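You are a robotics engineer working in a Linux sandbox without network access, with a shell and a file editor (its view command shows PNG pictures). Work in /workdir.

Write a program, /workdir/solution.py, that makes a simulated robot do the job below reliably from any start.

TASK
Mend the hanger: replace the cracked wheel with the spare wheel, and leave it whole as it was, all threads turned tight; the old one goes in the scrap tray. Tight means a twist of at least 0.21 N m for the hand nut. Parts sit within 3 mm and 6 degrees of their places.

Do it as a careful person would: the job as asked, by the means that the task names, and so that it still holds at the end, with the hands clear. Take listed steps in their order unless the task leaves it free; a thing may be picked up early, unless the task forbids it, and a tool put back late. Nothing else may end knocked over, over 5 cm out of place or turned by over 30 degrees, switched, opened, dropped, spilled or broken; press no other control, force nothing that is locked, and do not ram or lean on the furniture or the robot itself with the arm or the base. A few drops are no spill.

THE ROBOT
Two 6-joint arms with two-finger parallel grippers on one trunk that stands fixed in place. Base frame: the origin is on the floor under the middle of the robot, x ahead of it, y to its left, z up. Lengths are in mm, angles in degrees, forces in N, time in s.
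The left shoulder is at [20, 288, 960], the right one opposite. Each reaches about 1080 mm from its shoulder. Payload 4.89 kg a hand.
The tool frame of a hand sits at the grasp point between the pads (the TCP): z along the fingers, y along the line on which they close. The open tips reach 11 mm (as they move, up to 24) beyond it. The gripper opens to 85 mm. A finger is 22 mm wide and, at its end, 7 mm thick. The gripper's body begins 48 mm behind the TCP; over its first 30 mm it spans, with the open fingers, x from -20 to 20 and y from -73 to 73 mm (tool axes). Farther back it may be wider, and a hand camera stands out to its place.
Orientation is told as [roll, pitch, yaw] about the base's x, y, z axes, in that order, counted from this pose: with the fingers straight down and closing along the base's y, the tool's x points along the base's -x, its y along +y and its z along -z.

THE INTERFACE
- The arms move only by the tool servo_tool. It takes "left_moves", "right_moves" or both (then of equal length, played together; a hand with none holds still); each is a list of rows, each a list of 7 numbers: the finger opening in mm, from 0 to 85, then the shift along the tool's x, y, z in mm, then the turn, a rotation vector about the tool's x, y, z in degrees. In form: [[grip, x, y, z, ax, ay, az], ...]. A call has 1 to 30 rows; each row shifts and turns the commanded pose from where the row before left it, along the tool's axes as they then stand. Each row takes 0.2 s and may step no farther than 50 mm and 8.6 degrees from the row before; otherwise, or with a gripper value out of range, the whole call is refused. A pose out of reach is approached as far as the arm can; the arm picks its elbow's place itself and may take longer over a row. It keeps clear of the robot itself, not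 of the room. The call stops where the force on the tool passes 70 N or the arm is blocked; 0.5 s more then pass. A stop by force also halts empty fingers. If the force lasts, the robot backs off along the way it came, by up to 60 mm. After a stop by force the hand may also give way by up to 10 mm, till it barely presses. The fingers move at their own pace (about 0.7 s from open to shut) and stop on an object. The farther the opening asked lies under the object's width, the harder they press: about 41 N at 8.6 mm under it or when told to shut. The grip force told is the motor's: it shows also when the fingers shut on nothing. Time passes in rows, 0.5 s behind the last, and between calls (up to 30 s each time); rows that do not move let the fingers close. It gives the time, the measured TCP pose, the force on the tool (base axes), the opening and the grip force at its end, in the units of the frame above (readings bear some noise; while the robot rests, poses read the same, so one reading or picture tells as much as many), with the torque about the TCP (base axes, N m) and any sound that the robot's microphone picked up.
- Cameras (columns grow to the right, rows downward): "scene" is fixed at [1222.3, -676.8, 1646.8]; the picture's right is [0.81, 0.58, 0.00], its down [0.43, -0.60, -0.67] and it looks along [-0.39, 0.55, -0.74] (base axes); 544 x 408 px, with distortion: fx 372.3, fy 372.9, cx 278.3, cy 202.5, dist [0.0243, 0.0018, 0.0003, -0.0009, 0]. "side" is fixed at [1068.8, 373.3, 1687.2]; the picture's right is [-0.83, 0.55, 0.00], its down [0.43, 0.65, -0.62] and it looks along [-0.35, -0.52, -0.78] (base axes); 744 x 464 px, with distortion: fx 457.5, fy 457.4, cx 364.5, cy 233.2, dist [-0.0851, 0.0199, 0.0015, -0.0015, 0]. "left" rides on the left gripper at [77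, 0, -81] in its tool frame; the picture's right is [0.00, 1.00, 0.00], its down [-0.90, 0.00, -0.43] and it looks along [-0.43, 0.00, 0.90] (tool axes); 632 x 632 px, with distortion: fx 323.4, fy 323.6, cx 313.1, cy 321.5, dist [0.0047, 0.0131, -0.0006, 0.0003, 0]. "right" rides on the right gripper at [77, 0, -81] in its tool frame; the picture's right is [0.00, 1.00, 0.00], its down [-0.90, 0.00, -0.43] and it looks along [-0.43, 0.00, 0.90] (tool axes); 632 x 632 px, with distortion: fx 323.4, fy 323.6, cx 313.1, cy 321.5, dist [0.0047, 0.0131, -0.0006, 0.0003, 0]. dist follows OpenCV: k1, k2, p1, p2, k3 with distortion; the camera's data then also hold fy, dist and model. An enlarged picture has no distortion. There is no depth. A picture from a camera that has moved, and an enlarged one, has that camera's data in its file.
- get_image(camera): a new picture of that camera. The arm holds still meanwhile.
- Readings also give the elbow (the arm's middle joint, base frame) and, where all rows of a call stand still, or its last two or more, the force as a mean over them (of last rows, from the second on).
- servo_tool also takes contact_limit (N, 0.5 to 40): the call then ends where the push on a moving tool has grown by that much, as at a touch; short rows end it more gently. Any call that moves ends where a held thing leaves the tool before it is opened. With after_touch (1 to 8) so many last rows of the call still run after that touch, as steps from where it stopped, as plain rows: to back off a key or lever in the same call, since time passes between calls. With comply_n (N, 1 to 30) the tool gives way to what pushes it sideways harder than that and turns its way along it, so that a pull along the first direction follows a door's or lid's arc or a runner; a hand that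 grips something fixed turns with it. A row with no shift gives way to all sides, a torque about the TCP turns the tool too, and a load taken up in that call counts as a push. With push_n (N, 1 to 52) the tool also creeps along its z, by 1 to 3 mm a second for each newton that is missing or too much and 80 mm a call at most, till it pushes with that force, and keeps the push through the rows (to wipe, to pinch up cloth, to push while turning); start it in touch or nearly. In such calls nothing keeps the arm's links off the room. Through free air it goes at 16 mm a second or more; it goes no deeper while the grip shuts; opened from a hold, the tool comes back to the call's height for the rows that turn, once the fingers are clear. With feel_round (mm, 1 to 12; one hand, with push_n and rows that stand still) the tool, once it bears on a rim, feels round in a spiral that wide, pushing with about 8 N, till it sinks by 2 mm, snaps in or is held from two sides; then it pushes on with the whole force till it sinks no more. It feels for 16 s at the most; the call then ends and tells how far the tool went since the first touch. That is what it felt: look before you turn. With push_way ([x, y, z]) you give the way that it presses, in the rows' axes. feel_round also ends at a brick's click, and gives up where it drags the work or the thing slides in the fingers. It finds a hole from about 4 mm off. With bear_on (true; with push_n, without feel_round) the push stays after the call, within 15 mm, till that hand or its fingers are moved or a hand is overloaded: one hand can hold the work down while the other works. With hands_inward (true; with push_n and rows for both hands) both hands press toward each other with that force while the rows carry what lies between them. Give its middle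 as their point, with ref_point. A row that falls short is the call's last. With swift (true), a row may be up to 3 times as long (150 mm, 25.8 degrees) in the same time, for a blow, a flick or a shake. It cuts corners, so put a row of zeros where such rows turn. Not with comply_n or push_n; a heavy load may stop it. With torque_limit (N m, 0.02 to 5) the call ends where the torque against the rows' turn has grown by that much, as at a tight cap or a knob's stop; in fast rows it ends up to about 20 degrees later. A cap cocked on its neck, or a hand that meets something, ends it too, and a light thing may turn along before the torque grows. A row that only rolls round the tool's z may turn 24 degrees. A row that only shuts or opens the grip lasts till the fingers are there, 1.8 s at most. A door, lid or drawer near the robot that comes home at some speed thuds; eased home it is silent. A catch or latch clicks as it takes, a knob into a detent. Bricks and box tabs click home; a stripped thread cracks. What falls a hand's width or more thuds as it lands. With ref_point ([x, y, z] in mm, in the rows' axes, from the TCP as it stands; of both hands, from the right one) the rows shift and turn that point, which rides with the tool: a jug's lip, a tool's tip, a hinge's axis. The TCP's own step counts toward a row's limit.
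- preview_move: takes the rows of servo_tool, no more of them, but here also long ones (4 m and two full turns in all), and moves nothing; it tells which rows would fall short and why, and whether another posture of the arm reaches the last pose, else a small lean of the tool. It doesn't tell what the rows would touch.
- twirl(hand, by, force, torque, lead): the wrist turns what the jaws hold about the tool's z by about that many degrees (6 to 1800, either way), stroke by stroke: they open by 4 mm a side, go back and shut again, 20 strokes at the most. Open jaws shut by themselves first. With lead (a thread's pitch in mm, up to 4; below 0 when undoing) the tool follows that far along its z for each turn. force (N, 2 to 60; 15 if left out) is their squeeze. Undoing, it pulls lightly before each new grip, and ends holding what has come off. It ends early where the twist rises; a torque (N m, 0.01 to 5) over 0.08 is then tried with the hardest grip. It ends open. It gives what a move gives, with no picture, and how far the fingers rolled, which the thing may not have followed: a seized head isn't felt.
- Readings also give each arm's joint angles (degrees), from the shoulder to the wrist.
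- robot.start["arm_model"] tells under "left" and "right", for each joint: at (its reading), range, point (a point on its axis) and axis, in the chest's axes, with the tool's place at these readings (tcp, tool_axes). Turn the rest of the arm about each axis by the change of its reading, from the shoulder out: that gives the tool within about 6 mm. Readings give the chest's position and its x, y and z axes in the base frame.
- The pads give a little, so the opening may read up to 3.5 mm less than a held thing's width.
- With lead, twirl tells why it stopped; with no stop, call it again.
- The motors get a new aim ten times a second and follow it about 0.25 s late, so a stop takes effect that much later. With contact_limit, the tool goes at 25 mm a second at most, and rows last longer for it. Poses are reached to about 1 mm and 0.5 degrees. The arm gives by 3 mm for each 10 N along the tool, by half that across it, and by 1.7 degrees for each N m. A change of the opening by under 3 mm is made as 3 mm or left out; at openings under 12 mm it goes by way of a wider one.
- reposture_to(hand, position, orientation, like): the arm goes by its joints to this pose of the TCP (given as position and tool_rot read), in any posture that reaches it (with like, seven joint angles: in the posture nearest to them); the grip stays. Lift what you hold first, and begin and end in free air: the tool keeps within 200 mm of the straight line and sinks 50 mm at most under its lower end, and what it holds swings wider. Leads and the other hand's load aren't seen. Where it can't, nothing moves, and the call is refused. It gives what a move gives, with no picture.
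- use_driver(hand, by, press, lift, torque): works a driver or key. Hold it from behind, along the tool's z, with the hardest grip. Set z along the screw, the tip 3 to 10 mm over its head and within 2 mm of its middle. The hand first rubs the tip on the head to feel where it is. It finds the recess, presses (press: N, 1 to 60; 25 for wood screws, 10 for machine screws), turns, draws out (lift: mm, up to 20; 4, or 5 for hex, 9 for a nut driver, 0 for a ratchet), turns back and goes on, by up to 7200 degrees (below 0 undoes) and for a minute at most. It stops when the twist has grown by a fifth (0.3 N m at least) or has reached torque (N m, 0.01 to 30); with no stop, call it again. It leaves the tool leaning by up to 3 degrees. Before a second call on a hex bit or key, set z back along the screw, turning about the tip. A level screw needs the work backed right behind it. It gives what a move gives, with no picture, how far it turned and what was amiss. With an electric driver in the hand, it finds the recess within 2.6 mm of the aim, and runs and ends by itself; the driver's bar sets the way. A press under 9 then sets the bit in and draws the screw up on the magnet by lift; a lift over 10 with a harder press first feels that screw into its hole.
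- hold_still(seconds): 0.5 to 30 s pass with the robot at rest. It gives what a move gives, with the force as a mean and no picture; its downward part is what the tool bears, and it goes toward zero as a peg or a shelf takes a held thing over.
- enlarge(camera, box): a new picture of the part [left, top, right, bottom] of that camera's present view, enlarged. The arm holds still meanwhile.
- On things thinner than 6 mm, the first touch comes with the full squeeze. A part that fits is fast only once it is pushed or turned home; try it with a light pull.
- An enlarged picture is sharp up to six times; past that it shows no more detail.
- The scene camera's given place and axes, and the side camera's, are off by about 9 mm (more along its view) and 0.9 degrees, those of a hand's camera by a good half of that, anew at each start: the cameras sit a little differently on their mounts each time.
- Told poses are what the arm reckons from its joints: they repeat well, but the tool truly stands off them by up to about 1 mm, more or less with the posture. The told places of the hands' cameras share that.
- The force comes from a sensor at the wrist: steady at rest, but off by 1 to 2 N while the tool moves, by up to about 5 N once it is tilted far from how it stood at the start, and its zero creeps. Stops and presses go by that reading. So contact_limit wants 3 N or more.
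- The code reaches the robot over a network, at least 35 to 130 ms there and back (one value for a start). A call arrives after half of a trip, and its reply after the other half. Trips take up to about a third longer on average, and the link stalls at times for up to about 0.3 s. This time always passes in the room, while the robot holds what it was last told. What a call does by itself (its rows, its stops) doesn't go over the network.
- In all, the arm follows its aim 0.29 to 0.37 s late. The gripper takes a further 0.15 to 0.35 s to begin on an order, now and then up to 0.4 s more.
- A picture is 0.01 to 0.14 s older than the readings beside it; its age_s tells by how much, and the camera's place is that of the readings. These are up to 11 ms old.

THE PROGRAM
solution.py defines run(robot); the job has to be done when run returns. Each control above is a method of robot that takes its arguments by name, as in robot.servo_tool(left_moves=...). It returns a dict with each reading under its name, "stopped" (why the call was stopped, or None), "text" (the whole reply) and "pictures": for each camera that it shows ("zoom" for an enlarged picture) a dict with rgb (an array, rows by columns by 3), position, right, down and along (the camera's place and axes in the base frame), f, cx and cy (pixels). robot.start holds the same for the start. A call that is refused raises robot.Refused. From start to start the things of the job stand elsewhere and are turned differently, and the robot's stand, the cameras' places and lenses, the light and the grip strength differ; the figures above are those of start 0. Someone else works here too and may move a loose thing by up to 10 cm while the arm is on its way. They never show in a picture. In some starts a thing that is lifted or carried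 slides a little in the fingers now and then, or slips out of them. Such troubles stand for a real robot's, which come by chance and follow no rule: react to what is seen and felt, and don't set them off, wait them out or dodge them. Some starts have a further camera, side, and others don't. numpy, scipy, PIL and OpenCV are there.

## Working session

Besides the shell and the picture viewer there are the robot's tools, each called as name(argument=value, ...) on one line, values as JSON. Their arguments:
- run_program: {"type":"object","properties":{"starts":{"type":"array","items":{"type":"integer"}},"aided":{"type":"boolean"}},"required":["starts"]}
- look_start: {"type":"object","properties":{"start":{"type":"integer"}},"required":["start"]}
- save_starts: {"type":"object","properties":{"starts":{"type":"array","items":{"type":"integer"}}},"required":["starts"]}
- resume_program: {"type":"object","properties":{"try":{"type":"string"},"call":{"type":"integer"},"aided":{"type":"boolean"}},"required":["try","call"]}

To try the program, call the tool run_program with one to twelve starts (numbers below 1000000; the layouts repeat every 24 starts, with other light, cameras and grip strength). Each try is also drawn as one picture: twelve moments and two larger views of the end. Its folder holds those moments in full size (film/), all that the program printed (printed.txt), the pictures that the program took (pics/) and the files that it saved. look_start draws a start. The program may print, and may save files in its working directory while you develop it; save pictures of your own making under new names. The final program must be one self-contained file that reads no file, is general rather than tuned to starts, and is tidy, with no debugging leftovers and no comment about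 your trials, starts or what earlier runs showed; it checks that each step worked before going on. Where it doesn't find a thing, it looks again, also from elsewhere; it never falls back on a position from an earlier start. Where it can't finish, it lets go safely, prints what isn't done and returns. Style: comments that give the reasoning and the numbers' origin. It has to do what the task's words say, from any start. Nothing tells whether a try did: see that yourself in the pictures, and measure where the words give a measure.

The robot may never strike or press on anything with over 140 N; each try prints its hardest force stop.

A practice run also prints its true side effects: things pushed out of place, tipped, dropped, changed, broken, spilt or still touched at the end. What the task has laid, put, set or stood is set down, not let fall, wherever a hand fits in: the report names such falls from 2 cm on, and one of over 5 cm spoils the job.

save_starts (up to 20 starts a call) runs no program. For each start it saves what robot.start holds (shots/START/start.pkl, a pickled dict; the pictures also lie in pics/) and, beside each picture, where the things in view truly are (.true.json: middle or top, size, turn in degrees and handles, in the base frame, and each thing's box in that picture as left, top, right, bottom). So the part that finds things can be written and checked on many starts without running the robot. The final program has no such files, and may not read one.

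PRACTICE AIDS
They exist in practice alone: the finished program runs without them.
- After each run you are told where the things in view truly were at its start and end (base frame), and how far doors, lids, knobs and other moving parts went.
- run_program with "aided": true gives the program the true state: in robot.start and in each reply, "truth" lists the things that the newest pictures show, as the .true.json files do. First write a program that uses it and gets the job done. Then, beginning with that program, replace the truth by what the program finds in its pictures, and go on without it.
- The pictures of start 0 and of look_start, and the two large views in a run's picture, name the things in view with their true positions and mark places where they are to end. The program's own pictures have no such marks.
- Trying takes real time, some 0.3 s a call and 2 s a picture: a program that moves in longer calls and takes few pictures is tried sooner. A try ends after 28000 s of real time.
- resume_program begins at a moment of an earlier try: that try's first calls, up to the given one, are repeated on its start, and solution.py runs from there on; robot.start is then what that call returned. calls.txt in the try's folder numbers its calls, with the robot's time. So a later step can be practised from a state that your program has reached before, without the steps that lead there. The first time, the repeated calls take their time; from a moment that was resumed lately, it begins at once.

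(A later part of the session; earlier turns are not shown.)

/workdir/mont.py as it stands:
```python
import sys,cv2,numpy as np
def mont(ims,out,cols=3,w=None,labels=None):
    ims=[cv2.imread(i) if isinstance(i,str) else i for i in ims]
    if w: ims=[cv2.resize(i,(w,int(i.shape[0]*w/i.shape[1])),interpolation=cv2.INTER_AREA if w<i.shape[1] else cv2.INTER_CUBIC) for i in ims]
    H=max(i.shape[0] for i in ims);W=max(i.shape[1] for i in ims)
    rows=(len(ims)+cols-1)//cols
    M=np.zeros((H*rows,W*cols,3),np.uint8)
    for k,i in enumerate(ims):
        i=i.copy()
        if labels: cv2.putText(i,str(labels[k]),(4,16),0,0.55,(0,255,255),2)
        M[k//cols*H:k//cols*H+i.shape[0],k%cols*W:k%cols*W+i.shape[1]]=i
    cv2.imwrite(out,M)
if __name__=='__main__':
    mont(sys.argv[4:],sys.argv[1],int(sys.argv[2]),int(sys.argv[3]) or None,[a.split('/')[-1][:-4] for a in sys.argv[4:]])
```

run_program(starts=[126,134,135,137,139,140,141,121,123,131,136,143])

```text
start 126: the program ran to its end; ended at 981 s after 530 calls; force stops 0; side effects: none; picture: runs/020_start126/film.png
truly, at the start (base frame, mm): hanger frame middle [804.0, -231.0, 892.0], turned -89.0 degrees; spare wheel middle [930.0, -185.0, 869.0], turned -103.0 degrees; bronze bush middle [837.0, -186.0, 881.0], turned -89.0 degrees; wheel middle [838.0, -276.0, 877.0], turned -89.0 degrees; bronze bush middle [838.0, -276.0, 881.0], turned -89.0 degrees; black collar middle [838.0, -276.0, 899.0], turned -89.0 degrees; side plate middle [837.0, -231.0, 907.0], turned -89.0 degrees; hand nut middle [837.0, -186.0, 920.0], turned -89.0 degrees; hand nut middle [838.0, -276.0, 920.0], turned -89.0 degrees; cracked wheel middle [837.0, -186.0, 877.0], turned -89.0 degrees; scrap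 tray top [811.0, -57.0, 864.0], turned -39.0 degrees; door hanger leaflet middle [823.0, -627.0, 993.0], turned -88.0 degrees
truly, at the end (base frame, mm): hanger frame middle [806.0, -229.0, 892.0], turned -89.0 degrees; spare wheel middle [839.0, -183.0, 877.0], turned -132.0 degrees; bronze bush middle [839.0, -183.0, 881.0], turned -80.0 degrees; wheel middle [840.0, -273.0, 877.0], turned -90.0 degrees; bronze bush middle [840.0, -273.0, 881.0], turned -90.0 degrees; black collar middle [840.0, -273.0, 899.0], turned -90.0 degrees; side plate middle [840.0, -229.0, 907.0], turned -89.0 degrees; hand nut middle [839.0, -183.0, 920.0], turned 61.0 degrees; hand nut middle [840.0, -273.0, 920.0], turned 159.0 degrees; cracked wheel middle [811.0, -56.0, 873.0], turned -118.0 degrees; scrap tray top [811.0, -57.0, 864.0], turned -39.0 degrees; scrap tray middle [811.0, -57.0, 874.0], turned -39.0 degrees
truly, parts that move: left started screw slides from 0 (shut) to 22 (open) mm: 0 at the start, 0 to 0 on the way, 0 at the end; middle started screw slides from 0 (shut) to 22 (open) mm: 0 at the start, 0 to 0 on the way, 0 at the end; kitchen scale tare button slides from 0 (shut) to 2 (open) mm: -0 at the start, -0 to -0 on the way, -0 at the end; right started screw slides from 0 (shut) to 22 (open) mm: 0 at the start, 0 to 0 on the way, 0 at the end; left workbench drawer slides from 0 (shut) to 515 (open) mm: 0 at the start, 0 to 0 on the way, 0 at the end; driver chuck turns from 0 (shut) to 360 (open) degrees: 0 at the start, 0 to 0 on the way, 0 at the end
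Mishap: the fingers didn't find the hanger where it was seen.
Mishap: the fingers missed the collar.
Mishap: the collar doesn't stay in its place.
A hand nut is tight, at 0.41 N m.
A hand nut is tight, at 0.40 N m.
The hanger is mended and the cracked wheel is in the tray.

start 134: the program ran to its end; ended at 877 s after 473 calls; force stops 0; side effects: none; picture: runs/020_start134/film.png
truly, at the start (base frame, mm): hanger frame middle [832.0, -243.0, 892.0], turned -111.0 degrees; spare wheel middle [795.0, -98.0, 869.0], turned -93.0 degrees; bronze bush middle [879.0, -213.0, 881.0], turned -111.0 degrees; black collar middle [879.0, -213.0, 899.0], turned -111.0 degrees; wheel middle [847.0, -297.0, 877.0], turned -111.0 degrees; bronze bush middle [847.0, -297.0, 881.0], turned -111.0 degrees; black collar middle [847.0, -297.0, 899.0], turned -111.0 degrees; side plate middle [863.0, -255.0, 907.0], turned -111.0 degrees; hand nut middle [879.0, -213.0, 920.0], turned -111.0 degrees; hand nut middle [847.0, -297.0, 920.0], turned -111.0 degrees; cracked wheel middle [879.0, -213.0, 877.0], turned -111.0 degrees; scrap tray top [861.0, 31.0, 864.0], turned -100.0 degrees; door hanger leaflet middle [813.0, -635.0, 993.0], turned -92.0 degrees; scrap tray middle [861.0, 31.0, 874.0], turned -100.0 degrees
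truly, at the end (base frame, mm): hanger frame middle [831.0, -244.0, 892.0], turned -111.0 degrees; spare wheel middle [879.0, -214.0, 877.0], turned -93.0 degrees; bronze bush middle [879.0, -214.0, 881.0], turned -111.0 degrees; black collar middle [879.0, -215.0, 899.0], turned -111.0 degrees; wheel middle [846.0, -298.0, 877.0], turned -111.0 degrees; bronze bush middle [846.0, -298.0, 881.0], turned -111.0 degrees; black collar middle [846.0, -298.0, 899.0], turned -111.0 degrees; side plate middle [862.0, -256.0, 907.0], turned -111.0 degrees; hand nut middle [878.0, -214.0, 920.0], turned 37.0 degrees; hand nut middle [846.0, -298.0, 920.0], turned 136.0 degrees; cracked wheel middle [861.0, 31.0, 873.0], turned -29.0 degrees; scrap tray top [861.0, 31.0, 864.0], turned -100.0 degrees; scrap tray middle [861.0, 31.0, 874.0], turned -100.0 degrees
truly, parts that move: left started screw slides from 0 (shut) to 22 (open) mm: 0 at the start, 0 to 0 on the way, 0 at the end; kitchen scale tare button slides from 0 (shut) to 2 (open) mm: -0 at the start, -0 to -0 on the way, -0 at the end; middle started screw slides from 0 (shut) to 22 (open) mm: 0 at the start, 0 to 0 on the way, 0 at the end; right started screw slides from 0 (shut) to 22 (open) mm: 0 at the start, 0 to 0 on the way, 0 at the end; left workbench drawer slides from 0 (shut) to 515 (open) mm: 0 at the start, 0 to 0 on the way, 0 at the end
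A hand nut is tight, at 0.37 N m.
A hand nut is tight, at 0.38 N m.
The hanger is mended and the cracked wheel is in the tray.

start 135: the program ran to its end; ended at 950 s after 490 calls; force stops 0; side effects: none; picture: runs/020_start135/film.png
truly, at the start (base frame, mm): hanger frame middle [766.0, -264.0, 892.0], turned -86.0 degrees; spare wheel middle [865.0, -89.0, 869.0], turned -114.0 degrees; bronze bush middle [796.0, -216.0, 881.0], turned -86.0 degrees; wheel middle [803.0, -306.0, 877.0], turned -86.0 degrees; bronze bush middle [803.0, -306.0, 881.0], turned -86.0 degrees; black collar middle [803.0, -306.0, 899.0], turned -86.0 degrees; side plate middle [799.0, -261.0, 907.0], turned -86.0 degrees; hand nut middle [796.0, -216.0, 920.0], turned -86.0 degrees; hand nut middle [803.0, -306.0, 920.0], turned -86.0 degrees; cracked wheel middle [796.0, -216.0, 877.0], turned -86.0 degrees; scrap tray top [829.0, 63.0, 864.0], turned -73.0 degrees; door hanger leaflet middle [808.0, -679.0, 993.0], turned -91.0 degrees
truly, at the end (base frame, mm): hanger frame middle [767.0, -263.0, 892.0], turned -85.0 degrees; spare wheel middle [797.0, -215.0, 877.0], turned -111.0 degrees; bronze bush middle [797.0, -215.0, 881.0], turned -85.0 degrees; wheel middle [804.0, -304.0, 877.0], turned -85.0 degrees; bronze bush middle [804.0, -304.0, 881.0], turned -85.0 degrees; side plate middle [800.0, -259.0, 907.0], turned -85.0 degrees; hand nut middle [797.0, -215.0, 920.0], turned 72.0 degrees; hand nut middle [804.0, -305.0, 920.0], turned -177.0 degrees; cracked wheel middle [828.0, 63.0, 873.0], turned -63.0 degrees; scrap tray top [829.0, 63.0, 864.0], turned -73.0 degrees; scrap tray middle [829.0, 63.0, 874.0], turned -73.0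 degrees
truly, parts that move: left started screw slides from 0 (shut) to 22 (open) mm: 0 at the start, 0 to 0 on the way, 0 at the end; kitchen scale tare button slides from 0 (shut) to 2 (open) mm: -0 at the start, -0 to -0 on the way, -0 at the end; middle started screw slides from 0 (shut) to 22 (open) mm: 0 at the start, 0 to 0 on the way, 0 at the end; right started screw slides from 0 (shut) to 22 (open) mm: 0 at the start, 0 to 0 on the way, 0 at the end; left workbench drawer slides from 0 (shut) to 515 (open) mm: 0 at the start, 0 to 0 on the way, 0 at the end; driver chuck turns from 0 (shut) to 360 (open) degrees: 0 at the start, 0 to 0 on the way, 0 at the end
Mishap: the hand nut doesn't stay in its place.
A hand nut is tight, at 0.36 N m.
A hand nut is tight, at 0.39 N m.
The hanger is mended and the cracked wheel is in the tray.

start 137: the program ran to its end; ended at 927 s after 479 calls; force stops 0; side effects: none; picture: runs/020_start137/film.png
truly, at the start (base frame, mm): hanger frame middle [831.0, -169.0, 892.0], turned -64.0 degrees; spare wheel middle [740.0, 23.0, 869.0], turned -124.0 degrees; bronze bush middle [841.0, -114.0, 881.0], turned -64.0 degrees; black collar middle [841.0, -114.0, 899.0], turned -64.0 degrees; wheel middle [881.0, -195.0, 877.0], turned -64.0 degrees; bronze bush middle [881.0, -195.0, 881.0], turned -64.0 degrees; black collar middle [881.0, -195.0, 899.0], turned -64.0 degrees; side plate middle [861.0, -154.0, 907.0], turned -64.0 degrees; hand nut middle [841.0, -114.0, 920.0], turned -64.0 degrees; hand nut middle [881.0, -195.0, 920.0], turned -64.0 degrees; cracked wheel middle [841.0, -114.0, 877.0], turned -64.0 degrees; scrap tray top [863.0, 79.0, 864.0], turned -98.0 degrees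; scrap tray middle [863.0, 79.0, 874.0], turned -98.0 degrees
truly, at the end (base frame, mm): hanger frame middle [831.0, -170.0, 892.0], turned -65.0 degrees; spare wheel middle [842.0, -115.0, 877.0], turned -130.0 degrees; bronze bush middle [842.0, -115.0, 881.0], turned -65.0 degrees; wheel middle [880.0, -196.0, 877.0], turned -65.0 degrees; bronze bush middle [880.0, -196.0, 881.0], turned -65.0 degrees; side plate middle [861.0, -155.0, 907.0], turned -65.0 degrees; hand nut middle [842.0, -115.0, 920.0], turned 34.0 degrees; hand nut middle [880.0, -196.0, 920.0], turned 82.0 degrees; cracked wheel middle [863.0, 81.0, 873.0], turned -98.0 degrees; scrap tray top [863.0, 79.0, 864.0], turned -98.0 degrees; scrap tray middle [863.0, 79.0, 874.0], turned -98.0 degrees
truly, parts that move: left started screw slides from 0 (shut) to 22 (open) mm: 0 at the start, 0 to 0 on the way, 0 at the end; kitchen scale tare button slides from 0 (shut) to 2 (open) mm: -0 at the start, -0 to -0 on the way, -0 at the end; middle started screw slides from 0 (shut) to 22 (open) mm: 0 at the start, 0 to 0 on the way, 0 at the end; left workbench drawer slides from 0 (shut) to 515 (open) mm: 0 at the start, 0 to 0 on the way, 0 at the end; right started screw slides from 0 (shut) to 22 (open) mm: 0 at the start, 0 to 0 on the way, 0 at the end
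A hand nut is tight, at 0.40 N m.
A hand nut is tight, at 0.36 N m.
Mishap: the scrap tray doesn't stay in its place.
The hanger is mended and the cracked wheel is in the tray.

start 139: the program ran to its end; ended at 895 s after 471 calls; force stops 0; side effects: none; picture: runs/020_start139/film.png
truly, at the start (base frame, mm): hanger frame middle [803.0, -110.0, 892.0], turned -101.0 degrees; spare wheel middle [725.0, 32.0, 869.0], turned 80.0 degrees; bronze bush middle [845.0, -72.0, 881.0], turned -101.0 degrees; black collar middle [845.0, -72.0, 899.0], turned -101.0 degrees; wheel middle [828.0, -160.0, 877.0], turned -101.0 degrees; bronze bush middle [828.0, -160.0, 881.0], turned -101.0 degrees; black collar middle [828.0, -160.0, 899.0], turned -101.0 degrees; side plate middle [836.0, -116.0, 907.0], turned -101.0 degrees; hand nut middle [845.0, -72.0, 920.0], turned -101.0 degrees; hand nut middle [828.0, -160.0, 920.0], turned -101.0 degrees; cracked wheel middle [845.0, -72.0, 877.0], turned -101.0 degrees; scrap tray top [855.0, 61.0, 864.0], turned -81.0 degrees
truly, at the end (base frame, mm): hanger frame middle [806.0, -109.0, 892.0], turned -101.0 degrees; spare wheel middle [847.0, -70.0, 877.0], turned 58.0 degrees; bronze bush middle [847.0, -71.0, 881.0], turned -102.0 degrees; black collar middle [847.0, -71.0, 899.0], turned -101.0 degrees; wheel middle [831.0, -159.0, 877.0], turned -101.0 degrees; bronze bush middle [831.0, -159.0, 881.0], turned -101.0 degrees; side plate middle [839.0, -116.0, 907.0], turned -101.0 degrees; hand nut middle [847.0, -71.0, 920.0], turned 143.0 degrees; hand nut middle [831.0, -159.0, 920.0], turned -4.0 degrees; cracked wheel middle [855.0, 61.0, 873.0], turned -161.0 degrees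; scrap tray top [855.0, 61.0, 864.0], turned -81.0 degrees; scrap tray middle [855.0, 61.0, 874.0], turned -81.0 degrees
truly, parts that move: kitchen scale tare button slides from 0 (shut) to 2 (open) mm: -0 at the start, -0 to -0 on the way, -0 at the end; left started screw slides from 0 (shut) to 22 (open) mm: 0 at the start, 0 to 0 on the way, 0 at the end; middle started screw slides from 0 (shut) to 22 (open) mm: 0 at the start, 0 to 0 on the way, 0 at the end; left workbench drawer slides from 0 (shut) to 515 (open) mm: 0 at the start, 0 to 0 on the way, 0 at the end; right started screw slides from 0 (shut) to 22 (open) mm: 0 at the start, 0 to 0 on the way, 0 at the end
A hand nut is tight, at 0.42 N m.
A hand nut is tight, at 0.42 N m.
The hanger is mended and the cracked wheel is in the tray.

start 140: the program ran to its end; ended at 925 s after 481 calls; force stops 0; side effects: none; picture: runs/020_start140/film.png
truly, at the start (base frame, mm): hanger frame middle [726.0, -206.0, 892.0], turned -97.0 degrees; spare wheel middle [716.0, -23.0, 869.0], turned -57.0 degrees; bronze bush middle [765.0, -165.0, 881.0], turned -97.0 degrees; black collar middle [765.0, -165.0, 899.0], turned -97.0 degrees; wheel middle [754.0, -254.0, 877.0], turned -97.0 degrees; bronze bush middle [754.0, -254.0, 881.0], turned -97.0 degrees; black collar middle [754.0, -254.0, 899.0], turned -97.0 degrees; side plate middle [759.0, -210.0, 907.0], turned -97.0 degrees; hand nut middle [765.0, -165.0, 920.0], turned -97.0 degrees; hand nut middle [754.0, -254.0, 920.0], turned -97.0 degrees; cracked wheel middle [765.0, -165.0, 877.0], turned -97.0 degrees; scrap tray top [839.0, 110.0, 864.0], turned -93.0 degrees; door hanger leaflet middle [764.0,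 -615.0, 993.0], turned -93.0 degrees
truly, at the end (base frame, mm): hanger frame middle [728.0, -207.0, 892.0], turned -97.0 degrees; spare wheel middle [766.0, -167.0, 877.0], turned -54.0 degrees; bronze bush middle [766.0, -167.0, 881.0], turned -126.0 degrees; wheel middle [756.0, -256.0, 877.0], turned -95.0 degrees; bronze bush middle [756.0, -256.0, 881.0], turned -97.0 degrees; black collar middle [756.0, -256.0, 899.0], turned -96.0 degrees; side plate middle [761.0, -211.0, 907.0], turned -97.0 degrees; hand nut middle [766.0, -167.0, 920.0], turned -1.0 degrees; hand nut middle [756.0, -256.0, 920.0], turned 104.0 degrees; cracked wheel middle [837.0, 107.0, 873.0], turned 177.0 degrees; scrap tray top [839.0, 110.0, 864.0], turned -93.0 degrees; kitchen scale tare button middle [929.0, -105.0, 879.0], slid to -0.0 (shut 0.0, open 2.0); scrap tray middle [839.0, 110.0, 874.0], turned -93.0 degrees
truly, parts that move: left started screw slides from 0 (shut) to 22 (open) mm: 0 at the start, 0 to 0 on the way, 0 at the end; middle started screw slides from 0 (shut) to 22 (open) mm: 0 at the start, 0 to 0 on the way, 0 at the end; kitchen scale tare button slides from 0 (shut) to 2 (open) mm: -0 at the start, -0 to -0 on the way, -0 at the end; right started screw slides from 0 (shut) to 22 (open) mm: 0 at the start, 0 to 0 on the way, 0 at the end; left workbench drawer slides from 0 (shut) to 515 (open) mm: 0 at the start, 0 to 0 on the way, 0 at the end
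Mishap: a part slipped out of the fingers.
A hand nut is tight, at 0.42 N m.
A hand nut is tight, at 0.40 N m.
The hanger is mended and the cracked wheel is in the tray.

start 141: the program ran to its end; ended at 886 s after 458 calls; force stops 0; side effects: none; picture: runs/020_start141/film.png
truly, at the start (base frame, mm): hanger frame middle [694.0, -195.0, 892.0], turned -125.0 degrees; spare wheel middle [727.0, -39.0, 869.0], turned -134.0 degrees; bronze bush middle [747.0, -178.0, 881.0], turned -125.0 degrees; wheel middle [695.0, -251.0, 877.0], turned -125.0 degrees; bronze bush middle [695.0, -251.0, 881.0], turned -125.0 degrees; black collar middle [695.0, -251.0, 899.0], turned -125.0 degrees; side plate middle [721.0, -215.0, 907.0], turned -125.0 degrees; hand nut middle [747.0, -178.0, 920.0], turned -125.0 degrees; hand nut middle [695.0, -251.0, 920.0], turned -125.0 degrees; cracked wheel middle [747.0, -178.0, 877.0], turned -125.0 degrees; scrap tray top [746.0, 101.0, 864.0], turned -76.0 degrees; door hanger leaflet middle [722.0, -547.0, 993.0], turned -87.0 degrees; scrap tray middle [746.0, 101.0, 874.0], turned -76.0 degrees
truly, at the end (base frame, mm): hanger frame middle [694.0, -197.0, 892.0], turned -126.0 degrees; spare wheel middle [748.0, -181.0, 877.0], turned -130.0 degrees; bronze bush middle [748.0, -181.0, 881.0], turned -136.0 degrees; wheel middle [695.0, -253.0, 877.0], turned -126.0 degrees; bronze bush middle [695.0, -253.0, 881.0], turned -126.0 degrees; black collar middle [695.0, -253.0, 899.0], turned -126.0 degrees; side plate middle [721.0, -217.0, 907.0], turned -126.0 degrees; hand nut middle [748.0, -181.0, 920.0], turned 29.0 degrees; hand nut middle [695.0, -253.0, 920.0], turned 79.0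 degrees; cracked wheel middle [746.0, 101.0, 873.0], turned -106.0 degrees; scrap tray top [746.0, 101.0, 864.0], turned -76.0 degrees; scrap tray middle [746.0, 101.0, 874.0], turned -76.0 degrees; kitchen scale tare button middle [879.0, -105.0, 879.0], slid to -0.0 (shut 0.0, open 2.0); left started screw middle [895.0, -270.0, 917.0], slid to 0.0 (shut 0.0, open 22.0)
truly, parts that move: left started screw slides from 0 (shut) to 22 (open) mm: 0 at the start, 0 to 0 on the way, 0 at the end; kitchen scale tare button slides from 0 (shut) to 2 (open) mm: -0 at the start, -0 to -0 on the way, -0 at the end; middle started screw slides from 0 (shut) to 22 (open) mm: 0 at the start, 0 to 0 on the way, 0 at the end; right started screw slides from 0 (shut) to 22 (open) mm: 0 at the start, 0 to 0 on the way, 0 at the end; left workbench drawer slides from 0 (shut) to 515 (open) mm: 0 at the start, 0 to 0 on the way, 0 at the end; driver chuck turns from 0 (shut) to 360 (open) degrees: 0 at the start, 0 to 0 on the way, 0 at the end
A hand nut is tight, at 0.36 N m.
A hand nut is tight, at 0.39 N m.
The hanger is mended and the cracked wheel is in the tray.

start 121: the program ran to its end; ended at 1022 s after 523 calls; force stops 0; side effects: none; picture: runs/020_start121/film.png
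truly, at the start (base frame, mm): hanger frame middle [759.0, -71.0, 892.0], turned -99.0 degrees; spare wheel middle [812.0, 77.0, 869.0], turned 158.0 degrees; bronze bush middle [799.0, -32.0, 881.0], turned -99.0 degrees; wheel middle [785.0, -121.0, 877.0], turned -99.0 degrees; bronze bush middle [785.0, -121.0, 881.0], turned -99.0 degrees; black collar middle [785.0, -121.0, 899.0], turned -99.0 degrees; side plate middle [792.0, -76.0, 907.0], turned -99.0 degrees; hand nut middle [799.0, -32.0, 920.0], turned -99.0 degrees; hand nut middle [785.0, -121.0, 920.0], turned -99.0 degrees; cracked wheel middle [799.0, -32.0, 877.0], turned -99.0 degrees; scrap tray top [788.0, 268.0, 864.0], turned -82.0 degrees; door hanger leaflet middle [759.0, -404.0, 993.0], turned -91.0 degrees; scrap tray middle [788.0, 268.0, 874.0], turned -82.0 degrees
truly, at the end (base frame, mm): hanger frame middle [761.0, -69.0, 892.0], turned -99.0 degrees; spare wheel middle [801.0, -30.0, 877.0], turned 159.0 degrees; bronze bush middle [801.0, -30.0, 881.0], turned -98.0 degrees; wheel middle [787.0, -119.0, 877.0], turned -99.0 degrees; bronze bush middle [787.0, -119.0, 881.0], turned -99.0 degrees; black collar middle [786.0, -119.0, 899.0], turned -99.0 degrees; side plate middle [794.0, -74.0, 907.0], turned -99.0 degrees; hand nut middle [801.0, -30.0, 920.0], turned 97.0 degrees; hand nut middle [787.0, -119.0, 920.0], turned 123.0 degrees; cracked wheel middle [789.0, 268.0, 873.0], turned -12.0 degrees; scrap tray top [788.0, 268.0, 864.0], turned -82.0 degrees; left started screw middle [945.0, -120.0, 917.0], slid to 0.0 (shut 0.0, open 22.0); middle started screw middle [945.0, -190.0, 917.0], slid to 0.0 (shut 0.0, open 22.0); door hanger leaflet middle [759.0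, -404.0, 993.0], turned -91.0 degrees
truly, parts that move: driver chuck turns from 0 (shut) to 360 (open) degrees: 0 at the start, 0 to 0 on the way, 0 at the end; right started screw slides from 0 (shut) to 22 (open) mm: 0 at the start, 0 to 0 on the way, 0 at the end; left started screw slides from 0 (shut) to 22 (open) mm: 0 at the start, 0 to 0 on the way, 0 at the end; middle started screw slides from 0 (shut) to 22 (open) mm: 0 at the start, 0 to 0 on the way, 0 at the end; kitchen scale tare button slides from 0 (shut) to 2 (open) mm: -0 at the start, -0 to -0 on the way, -0 at the end; left workbench drawer slides from 0 (shut) to 515 (open) mm: 0 at the start, 0 to 0 on the way, 0 at the end
A hand nut is tight, at 0.37 N m.
A hand nut is tight, at 0.41 N m.
Mishap: the scrap tray doesn't stay in its place.
The hanger is mended and the cracked wheel is in the tray.

start 123: the program ran to its end; ended at 977 s after 524 calls; force stops 0; side effects: none; picture: runs/020_start123/film.png
truly, at the start (base frame, mm): hanger frame middle [782.0, -71.0, 892.0], turned -95.0 degrees; spare wheel middle [866.0, -268.0, 869.0], turned -54.0 degrees; bronze bush middle [819.0, -29.0, 881.0], turned -95.0 degrees; wheel middle [812.0, -119.0, 877.0], turned -95.0 degrees; bronze bush middle [812.0, -119.0, 881.0], turned -95.0 degrees; black collar middle [812.0, -119.0, 899.0], turned -95.0 degrees; side plate middle [815.0, -74.0, 907.0], turned -95.0 degrees; hand nut middle [819.0, -29.0, 920.0], turned -95.0 degrees; hand nut middle [812.0, -119.0, 920.0], turned -95.0 degrees; cracked wheel middle [819.0, -29.0, 877.0], turned -95.0 degrees; scrap tray top [883.0, 116.0, 864.0], turned -90.0 degrees; scrap tray middle [883.0, 116.0,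 874.0], turned -90.0 degrees
truly, at the end (base frame, mm): hanger frame middle [781.0, -74.0, 892.0], turned -95.0 degrees; spare wheel middle [818.0, -32.0, 877.0], turned -58.0 degrees; bronze bush middle [818.0, -32.0, 881.0], turned -94.0 degrees; wheel middle [811.0, -121.0, 877.0], turned -95.0 degrees; bronze bush middle [811.0, -121.0, 881.0], turned -95.0 degrees; black collar middle [811.0, -121.0, 899.0], turned -95.0 degrees; side plate middle [814.0, -76.0, 907.0], turned -95.0 degrees; hand nut middle [818.0, -32.0, 920.0], turned 91.0 degrees; hand nut middle [811.0, -121.0, 920.0], turned 7.0 degrees; cracked wheel middle [883.0, 115.0, 873.0], turned -9.0 degrees; scrap tray top [883.0, 116.0, 864.0], turned -90.0 degrees
truly, parts that move: kitchen scale tare button slides from 0 (shut) to 2 (open) mm: -0 at the start, -0 to -0 on the way, -0 at the end; left started screw slides from 0 (shut) to 22 (open) mm: 0 at the start, 0 to 0 on the way, 0 at the end; middle started screw slides from 0 (shut) to 22 (open) mm: 0 at the start, 0 to 0 on the way, 0 at the end; left workbench drawer slides from 0 (shut) to 515 (open) mm: 0 at the start, 0 to 0 on the way, 0 at the end; driver chuck turns from 0 (shut) to 360 (open) degrees: 0 at the start, 0 to 0 on the way, 0 at the end; middle workbench drawer slides from 0 (shut) to 515 (open) mm: 0 at the start, 0 to 0 on the way, 0 at the end
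Mishap: the hand can't get to where the cracked wheel goes.
Mishap: the hand can't get to where the cracked wheel goes.
Mishap: the hand can't get to where the cracked wheel goes.
Mishap: the hand can't get to where the cracked wheel goes.
A hand nut is tight, at 0.39 N m.
A hand nut is tight, at 0.39 N m.
The hanger is mended and the cracked wheel is in the tray.

start 131: the program ran to its end; ended at 951 s after 508 calls; force stops 0; side effects: none; picture: runs/020_start131/film.png
truly, at the start (base frame, mm): hanger frame middle [838.0, -98.0, 892.0], turned -82.0 degrees; spare wheel middle [765.0, 111.0, 869.0], turned -93.0 degrees; bronze bush middle [864.0, -48.0, 881.0], turned -82.0 degrees; wheel middle [877.0, -137.0, 877.0], turned -82.0 degrees; bronze bush middle [877.0, -137.0, 881.0], turned -82.0 degrees; black collar middle [877.0, -137.0, 899.0], turned -82.0 degrees; side plate middle [871.0, -93.0, 907.0], turned -82.0 degrees; hand nut middle [864.0, -48.0, 920.0], turned -82.0 degrees; hand nut middle [877.0, -137.0, 920.0], turned -82.0 degrees; cracked wheel middle [864.0, -48.0, 877.0], turned -82.0 degrees; scrap tray top [888.0, 112.0, 864.0], turned -100.0 degrees; scrap tray middle [888.0, 112.0, 874.0], turned -100.0 degrees
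truly, at the end (base frame, mm): hanger frame middle [840.0, -97.0, 892.0], turned -81.0 degrees; spare wheel middle [867.0, -48.0, 877.0], turned -93.0 degrees; bronze bush middle [867.0, -48.0, 881.0], turned -92.0 degrees; wheel middle [880.0, -137.0, 877.0], turned -82.0 degrees; bronze bush middle [880.0, -137.0, 881.0], turned -82.0 degrees; side plate middle [874.0, -92.0, 907.0], turned -81.0 degrees; hand nut middle [867.0, -47.0, 920.0], turned 180.0 degrees; hand nut middle [880.0, -136.0, 920.0], turned 53.0 degrees; cracked wheel middle [888.0, 112.0, 873.0], turned -1.0 degrees; scrap tray top [888.0, 112.0, 864.0], turned -100.0 degrees
truly, parts that move: left started screw slides from 0 (shut) to 22 (open) mm: 0 at the start, 0 to 0 on the way, 0 at the end; kitchen scale tare button slides from 0 (shut) to 2 (open) mm: -0 at the start, -0 to -0 on the way, -0 at the end; middle started screw slides from 0 (shut) to 22 (open) mm: 0 at the start, 0 to 0 on the way, 0 at the end; right started screw slides from 0 (shut) to 22 (open) mm: 0 at the start, 0 to 0 on the way, 0 at the end; left workbench drawer slides from 0 (shut) to 515 (open) mm: 0 at the start, 0 to 0 on the way, 0 at the end; driver chuck turns from 0 (shut) to 360 (open) degrees: 0 at the start, 0 to 0 on the way, 0 at the end
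Mishap: a part slipped out of the fingers.
A hand nut is tight, at 0.38 N m.
A hand nut is tight, at 0.37 N m.
Mishap: the scrap tray doesn't stay in its place.
The hanger is mended and the cracked wheel is in the tray.

start 136: the program ran to its end; ended at 943 s after 494 calls; force stops 0; side effects: none; picture: runs/020_start136/film.png
truly, at the start (base frame, mm): hanger frame middle [822.0, -77.0, 892.0], turned -83.0 degrees; spare wheel middle [877.0, -211.0, 869.0], turned 164.0 degrees; bronze bush middle [850.0, -28.0, 881.0], turned -83.0 degrees; black collar middle [850.0, -28.0, 899.0], turned -83.0 degrees; wheel middle [861.0, -118.0, 877.0], turned -83.0 degrees; bronze bush middle [861.0, -118.0, 881.0], turned -83.0 degrees; black collar middle [861.0, -118.0, 899.0], turned -83.0 degrees; side plate middle [855.0, -73.0, 907.0], turned -83.0 degrees; hand nut middle [850.0, -28.0, 920.0], turned -83.0 degrees; hand nut middle [861.0, -118.0, 920.0], turned -83.0 degrees; cracked wheel middle [850.0, -28.0, 877.0], turned -83.0 degrees; scrap tray top [862.0, 175.0, 864.0], turned 117.0 degrees
truly, at the end (base frame, mm): hanger frame middle [822.0, -76.0, 892.0], turned -83.0 degrees; spare wheel middle [850.0, -27.0, 877.0], turned 157.0 degrees; bronze bush middle [850.0, -28.0, 881.0], turned -83.0 degrees; black collar middle [850.0, -28.0, 899.0], turned -83.0 degrees; wheel middle [861.0, -117.0, 877.0], turned -83.0 degrees; bronze bush middle [861.0, -117.0, 881.0], turned -83.0 degrees; side plate middle [856.0, -72.0, 907.0], turned -83.0 degrees; hand nut middle [850.0, -27.0, 920.0], turned 109.0 degrees; hand nut middle [861.0, -117.0, 920.0], turned 22.0 degrees; cracked wheel middle [863.0, 176.0, 873.0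], turned -3.0 degrees; scrap tray top [862.0, 175.0, 864.0], turned 117.0 degrees
truly, parts that move: left started screw slides from 0 (shut) to 22 (open) mm: 0 at the start, 0 to 0 on the way, 0 at the end; kitchen scale tare button slides from 0 (shut) to 2 (open) mm: -0 at the start, -0 to -0 on the way, -0 at the end; middle started screw slides from 0 (shut) to 22 (open) mm: 0 at the start, 0 to 0 on the way, 0 at the end; right started screw slides from 0 (shut) to 22 (open) mm: 0 at the start, 0 to 0 on the way, 0 at the end; left workbench drawer slides from 0 (shut) to 515 (open) mm: 0 at the start, 0 to 0 on the way, 0 at the end
Mishap: the spare wheel doesn't sit in its place.
A hand nut is tight, at 0.38 N m.
A hand nut is tight, at 0.37 N m.
The hanger is mended and the cracked wheel is in the tray.

start 143: the program ran to its end; ended at 862 s after 452 calls; force stops 0; side effects: none; picture: runs/020_start143/film.png
truly, at the start (base frame, mm): hanger frame middle [825.0, -176.0, 892.0], turned -71.0 degrees; spare wheel middle [875.0, 69.0, 869.0], turned 53.0 degrees; bronze bush middle [842.0, -122.0, 881.0], turned -71.0 degrees; wheel middle [872.0, -207.0, 877.0], turned -71.0 degrees; bronze bush middle [872.0, -207.0, 881.0], turned -71.0 degrees; black collar middle [872.0, -207.0, 899.0], turned -71.0 degrees; side plate middle [857.0, -165.0, 907.0], turned -71.0 degrees; hand nut middle [842.0, -122.0, 920.0], turned -71.0 degrees; hand nut middle [872.0, -207.0, 920.0], turned -71.0 degrees; cracked wheel middle [842.0, -122.0, 877.0], turned -71.0 degrees; scrap tray top [764.0, 31.0, 864.0], turned -88.0 degrees; door hanger leaflet middle [809.0, -504.0, 993.0], turned -91.0 degrees; scrap tray middle [764.0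, 31.0, 874.0], turned -88.0 degrees
truly, at the end (base frame, mm): hanger frame middle [825.0, -175.0, 892.0], turned -70.0 degrees; spare wheel middle [841.0, -120.0, 877.0], turned -33.0 degrees; bronze bush middle [841.0, -121.0, 881.0], turned -61.0 degrees; wheel middle [872.0, -206.0, 877.0], turned -70.0 degrees; bronze bush middle [872.0, -205.0, 881.0], turned -70.0 degrees; side plate middle [857.0, -163.0, 907.0], turned -70.0 degrees; hand nut middle [842.0, -121.0, 920.0], turned 40.0 degrees; hand nut middle [872.0, -206.0, 920.0], turned 48.0 degrees; cracked wheel middle [765.0, 31.0, 873.0], turned -58.0 degrees; scrap tray top [764.0, 31.0, 864.0], turned -88.0 degrees; scrap tray middle [764.0, 31.0, 874.0], turned -88.0 degrees
truly, parts that move: left started screw slides from 0 (shut) to 22 (open) mm: 0 at the start, 0 to 0 on the way, 0 at the end; middle started screw slides from 0 (shut) to 22 (open) mm: 0 at the start, 0 to 0 on the way, 0 at the end; kitchen scale tare button slides from 0 (shut) to 2 (open) mm: -0 at the start, -0 to -0 on the way, -0 at the end; right started screw slides from 0 (shut) to 22 (open) mm: 0 at the start, 0 to 0 on the way, 0 at the end; left workbench drawer slides from 0 (shut) to 515 (open) mm: 0 at the start, 0 to 0 on the way, 0 at the end
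A hand nut is tight, at 0.36 N m.
A hand nut is tight, at 0.40 N m.
The hanger is mended and the cracked wheel is in the tray.
```

```bash
cd /workdir; cp -r src src_v4; echo ---126; ./lg 020_start126 170 | head -14; grep 'cal view' runs/020_start126/log.txt; echo ---123; ./lg 020_start123 150 | sed -n '/put the cracked/,/fit the spare/p'; echo ---136;  ./lg 020_start136 150 | sed -n '/fit the spare/,/fit the collar/p'; for s in 137 121 131; do echo ---$s; ./lg 020_start$s 150 | sed -n '/check the work/,$p'; done
```

```text
---126
0.0 ===== find the hanger the spare wheel and the tray
9.6 hanger 880.0 [0.63 0.19 0.17] [832.1 -228.5 871.4]
39.1 MISHAP the fingers didnt find the hanger where it was seen
39.1 []
51.5 hanger 881.0 [0.64 0.2 0.17] [831.9 -228.9 871.4]
79.6 close only -89.33
79.6 calibrated 0.96 [837.7 -230.5 860.1] -89.31 [-1.6 -5.2 12.9] [0.0 0.0 -0.4] 
79.6 found scrap tray 1.0 [811.4 -56.9 860.1]
79.6 found spare wheel 0.9 [930.8 -185.1 860.1]
79.6 ===== loosen the nuts
87.0 confirm hanger 0.95 1.0 [837.6 -230.8 860.1] -89.3 moved [-0.2 -0.3 0.0] 
87.0 hold [763.0 -230.6 890.9] [-12.6 -35.0 0.0] 67.74
97.6 held [-0.0 -0.4 0.8]
101.4 confirm hanger 0.91 0.77 [837.8 -230.7 860.1] -89.3 moved [0.2 0.1 0.0] 
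16.8 cal view 0.97 [836.7, -228.8, 873.9] -89.77
23.1 cal view 0.93 [839.5, -231.5, 874.0] -89.66
26.5 cal view 0.97 [838.5, -229.0, 873.8] -89.78
30.0 cal view 0.95 [836.8, -228.8, 873.8] -89.73
58.0 cal view 0.97 [836.8, -228.9, 873.9] -89.75
63.3 cal view 0.94 [839.4, -231.3, 873.8] -89.7
67.0 cal view 0.96 [838.4, -229.2, 873.9] -89.78
70.5 cal view 0.96 [837.0, -229.0, 874.0] -89.74
---123
406.4 ===== put the cracked wheel in the tray
406.4 plan cracked wheel -10.9 [-54.7 -24.0 -0.0] 72
409.2 confirm hanger 0.93 0.94 [815.2 -73.8 860.4] -94.7 moved [0.0 0.2 0.0] 
416.1 gripped cracked wheel 57.6 29.9 [0.9 0.0 0.5]
419.2    raised [0.5 0.0 -1.0]
422.2 in hand cracked wheel 0.87 [0.6 0.0 -4.7] 8.5 3.13 [882.2 117.0 947.1] 
422.2 confirm scrap tray 0.74 0.74 [882.9 115.5 860.4] 0.5 moved [-0.2 -1.6 0.0] 
422.2 MISHAP the hand cant get to where the cracked wheel goes
422.2 []
424.0 MISHAP the hand cant get to where the cracked wheel goes
424.0 []
425.2 spot cracked wheel -8.1 [751.7 -322.6 860.4] 0.0 6
430.2 in hand cracked wheel 0.96 [1.0 0.0 1.6] 8.8 1.75 [751.0 -322.1 945.3] 
431.9 in hand cracked wheel 0.99 [-0.6 0.0 0.3] 0.1 0.32 [751.7 -322.9 946.6] 
440.9 lowered cracked wheel [0.4 0.4 1.6] [1.2 0.1 0.1]
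444.4 plan cracked wheel -41.1 [-70.0 -24.0 -0.0] 72
446.5 confirm cracked wheel 1.0 1.0 [752.8 -324.3 860.4] -71.1 moved [0.6 -2.0 0.0] 
456.4 gripped cracked wheel 57.6 30.1 [0.4 0.2 0.1]
459.7    raised [0.7 0.1 -0.6]
464.3 in hand cracked wheel 0.85 [1.1 0.0 -3.5] 7.9 1.85 [881.2 115.7 945.6] 
464.3 confirm scrap tray 0.8 0.8 [882.7 115.4 860.4] 0.5 moved [-0.2 -0.1 0.0] 
464.3 MISHAP the hand cant get to where the cracked wheel goes
464.3 []
467.0    raised [0.1 -0.3 -1.4]
467.0 MISHAP the hand cant get to where the cracked wheel goes
467.0 []
468.2 spot cracked wheel -8.1 [751.7 -322.6 860.4] 0.0 6
473.1 in hand cracked wheel 0.88 [0.3 -0.0 1.7] 7.1 1.24 [753.3 -322.6 948.0] 
474.2 in hand cracked wheel 0.94 [-0.5 -0.0 -0.6] 0.8 0.71 [752.0 -323.0 945.5] 
483.2 lowered cracked wheel [0.0 0.3 1.1] [0.9 -0.4 -0.2]
487.0 plan cracked wheel -71.1 [-70.0 -24.0 -0.0] 72
489.0 confirm cracked wheel 0.99 0.99 [752.0 -323.7 860.4] -71.5 moved [0.2 -1.3 0.0] 
498.9 gripped cracked wheel 57.6 30.4 [0.5 -0.1 0.2]
502.2    raised [0.7 -0.7 -0.8]
506.7 in hand cracked wheel 0.86 [-2.0 -0.0 1.5] 1.2 0.85 [881.5 116.0 947.1] 
506.7 confirm scrap tray 0.79 0.79 [882.7 115.7 860.4] 0.5 moved [-0.0 0.3 0.0] 
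516.1 lowered cracked wheel [0.1 -0.5 0.1] [-0.6 -0.5 0.7]
519.9 ===== fit the spare wheel
---136
439.3 ===== fit the spare wheel
439.3 plan spare wheel -4.8 [-50.1 -16.0 0.0] 72
442.8 confirm spare wheel 0.97 0.97 [876.3 -210.7 860.2] -1.5 moved [-0.5 -0.2 0.0] 
453.8 gripped spare wheel 57.0 41.6 [-1.2 0.2 0.1]
457.1    raised [-1.1 0.2 -0.5]
459.5 in hand spare wheel 0.74 [2.8 0.0 -4.7] 3.7 3.45 [847.9 -28.5 945.7] 
459.5 confirm hanger 0.9 0.92 [854.8 -72.9 860.2] -82.4 moved [0.2 -0.0 0.0] 
471.4 lowered spare wheel [0.3 0.3 2.6] [-1.0 -0.3 1.2]
475.2 confirm hanger 0.87 0.93 [854.6 -73.1 860.2] -82.4 moved [-0.2 -0.2 0.0] 
475.2 confirm spare wheel 0.93 0.93 [850.6 -29.9 868.2] -49.4 moved [1.5 -1.9 0.0] 
475.2    offset [-43.3 1.8 8.0]
475.2 MISHAP the spare wheel doesnt sit in its place
475.2 []
479.2 plan spare wheel -4.8 [-49.4 -16.0 -0.0] 72
482.0 confirm spare wheel 0.94 0.94 [850.8 -30.0 868.2] -48.5 moved [0.1 -0.0 0.0] 
488.4 gripped spare wheel 57.7 35.4 [-0.4 0.1 0.9]
491.5    raised [-0.8 0.5 -0.7]
492.4 in hand spare wheel 0.96 [0.9 0.0 -1.2] 0.2 0.1 [848.9 -28.8 946.2] 
492.4 confirm hanger 0.88 0.93 [854.5 -72.7 860.2] -82.4 moved [-0.1 0.4 0.0] 
500.3 lowered spare wheel [-0.5 0.3 -0.2] [-1.2 0.5 0.9]
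504.0 confirm hanger 0.87 0.91 [854.8 -72.9 860.2] -82.4 moved [0.3 -0.2 0.0] 
504.0 confirm spare wheel 0.87 0.87 [848.2 -27.6 868.2] -51.5 moved [0.1 0.1 0.0] 
504.0    offset [-45.7 -0.5 8.0]
504.0 ===== fit the bush
504.0 plan bush -2.1 [-50.0 -8.0 -0.0] 44
507.1 confirm bush 0.89 0.89 [736.6 -49.8 860.2] -49.7 moved [0.4 -0.2 0.0] 
517.5 gripped bush 30.0 35.5 [-0.6 0.1 0.1]
520.8    raised [-0.7 0.2 -1.8]
522.6 in hand bush 0.93 [-1.8 -0.0 3.2] 2.8 1.71 [848.8 -28.6 950.1] 
522.6 confirm hanger 0.76 0.94 [854.9 -72.8 860.2] -82.4 moved [0.1 0.1 0.0] 
527.4 lowered bush [0.5 -0.4 39.1] [-0.5 0.0 -1.3]
533.6 lowered bush [1.0 -0.1 -1.4] [-1.1 0.1 0.3]
537.3 confirm hanger 0.87 0.94 [854.8 -72.2 860.2] -82.3 moved [-0.0 0.6 0.0] 
537.3 confirm bush 0.89 0.89 [849.2 -27.6 868.2] -41.9 moved [-0.7 0.7 0.0] 
537.3    offset [-45.0 0.4 8.0]
537.3 ===== fit the collar
---137
878.7 ===== check the work
884.2 confirm scrap tray 0.44 0.44 [863.1 78.9 861.1] 82.0 moved [0.1 -0.8 0.0] 
896.1 locate scrap tray 0.81 (array([863.1  78.8 875.1]) 0 )
910.1 locate scrap tray 0.6 (array([863.1  79.5 875.1]) 0 )
910.1 MISHAP the scrap tray doesnt stay in its place
910.1 []
919.0 confirm scrap tray 0.69 0.69 [863.1 79.0 861.1] 82.1 moved [0.0 -0.5 0.0] 
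920.1 confirm cracked wheel 1.0 1.0 [863.4 80.7 865.1] 81.9 moved [0.2 -0.5 0.0] 
922.6 confirm hanger 0.94 1.0 [861.3 -155.2 861.1] -64.7 moved [0.6 -0.3 0.0] 
---121
969.3 ===== check the work
976.2 confirm scrap tray 0.56 0.56 [787.7 268.9 860.0] 8.1 moved [0.1 1.0 0.0] 
987.5 locate scrap tray 0.88 (array([787.9 268.3 874. ]) 0 )
1002.2 locate scrap tray 0.56 (array([787.9 268.4 874. ]) 0 )
1002.2 MISHAP the scrap tray doesnt stay in its place
1002.2 []
1011.6 confirm scrap tray 0.5 0.5 [787.7 268.9 860.0] 8.1 moved [-0.2 0.6 0.0] 
1013.8 confirm cracked wheel 0.97 0.97 [789.2 268.8 864.0] 38.3 moved [1.1 0.2 0.0] 
1017.7 confirm hanger 0.92 1.0 [793.6 -73.9 860.0] -99.1 moved [0.1 0.3 0.0] 
---131
902.5 ===== check the work
908.0 confirm scrap tray 0.45 0.45 [889.2 111.6 860.1] 80.1 moved [0.7 -0.2 0.0] 
919.2 locate scrap tray 0.9 (array([888.9 111.7 874.1]) 0 )
933.9 locate scrap tray 0.65 (array([889.3 111.9 874.1]) 0 )
933.9 MISHAP the scrap tray doesnt stay in its place
933.9 []
942.9 confirm scrap tray 0.39 0.39 [889.2 111.7 860.1] 80.1 moved [-0.1 -0.1 0.0] 
943.9 confirm cracked wheel 0.99 0.99 [889.5 111.8 864.1] 29.8 moved [1.2 0.4 0.0] 
946.8 confirm hanger 0.85 1.0 [873.9 -92.0 860.1] -81.3 moved [0.2 0.2 0.0] 
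```

```bash
cd /workdir && python3 mont.py /tmp/m.png 4 380 $(for s in 126 134 135 137 139 140 141 121 123 131 136 143; do ls runs/020_start$s/s*.jpg | tail -1; done)
```

```text
(no output)
```

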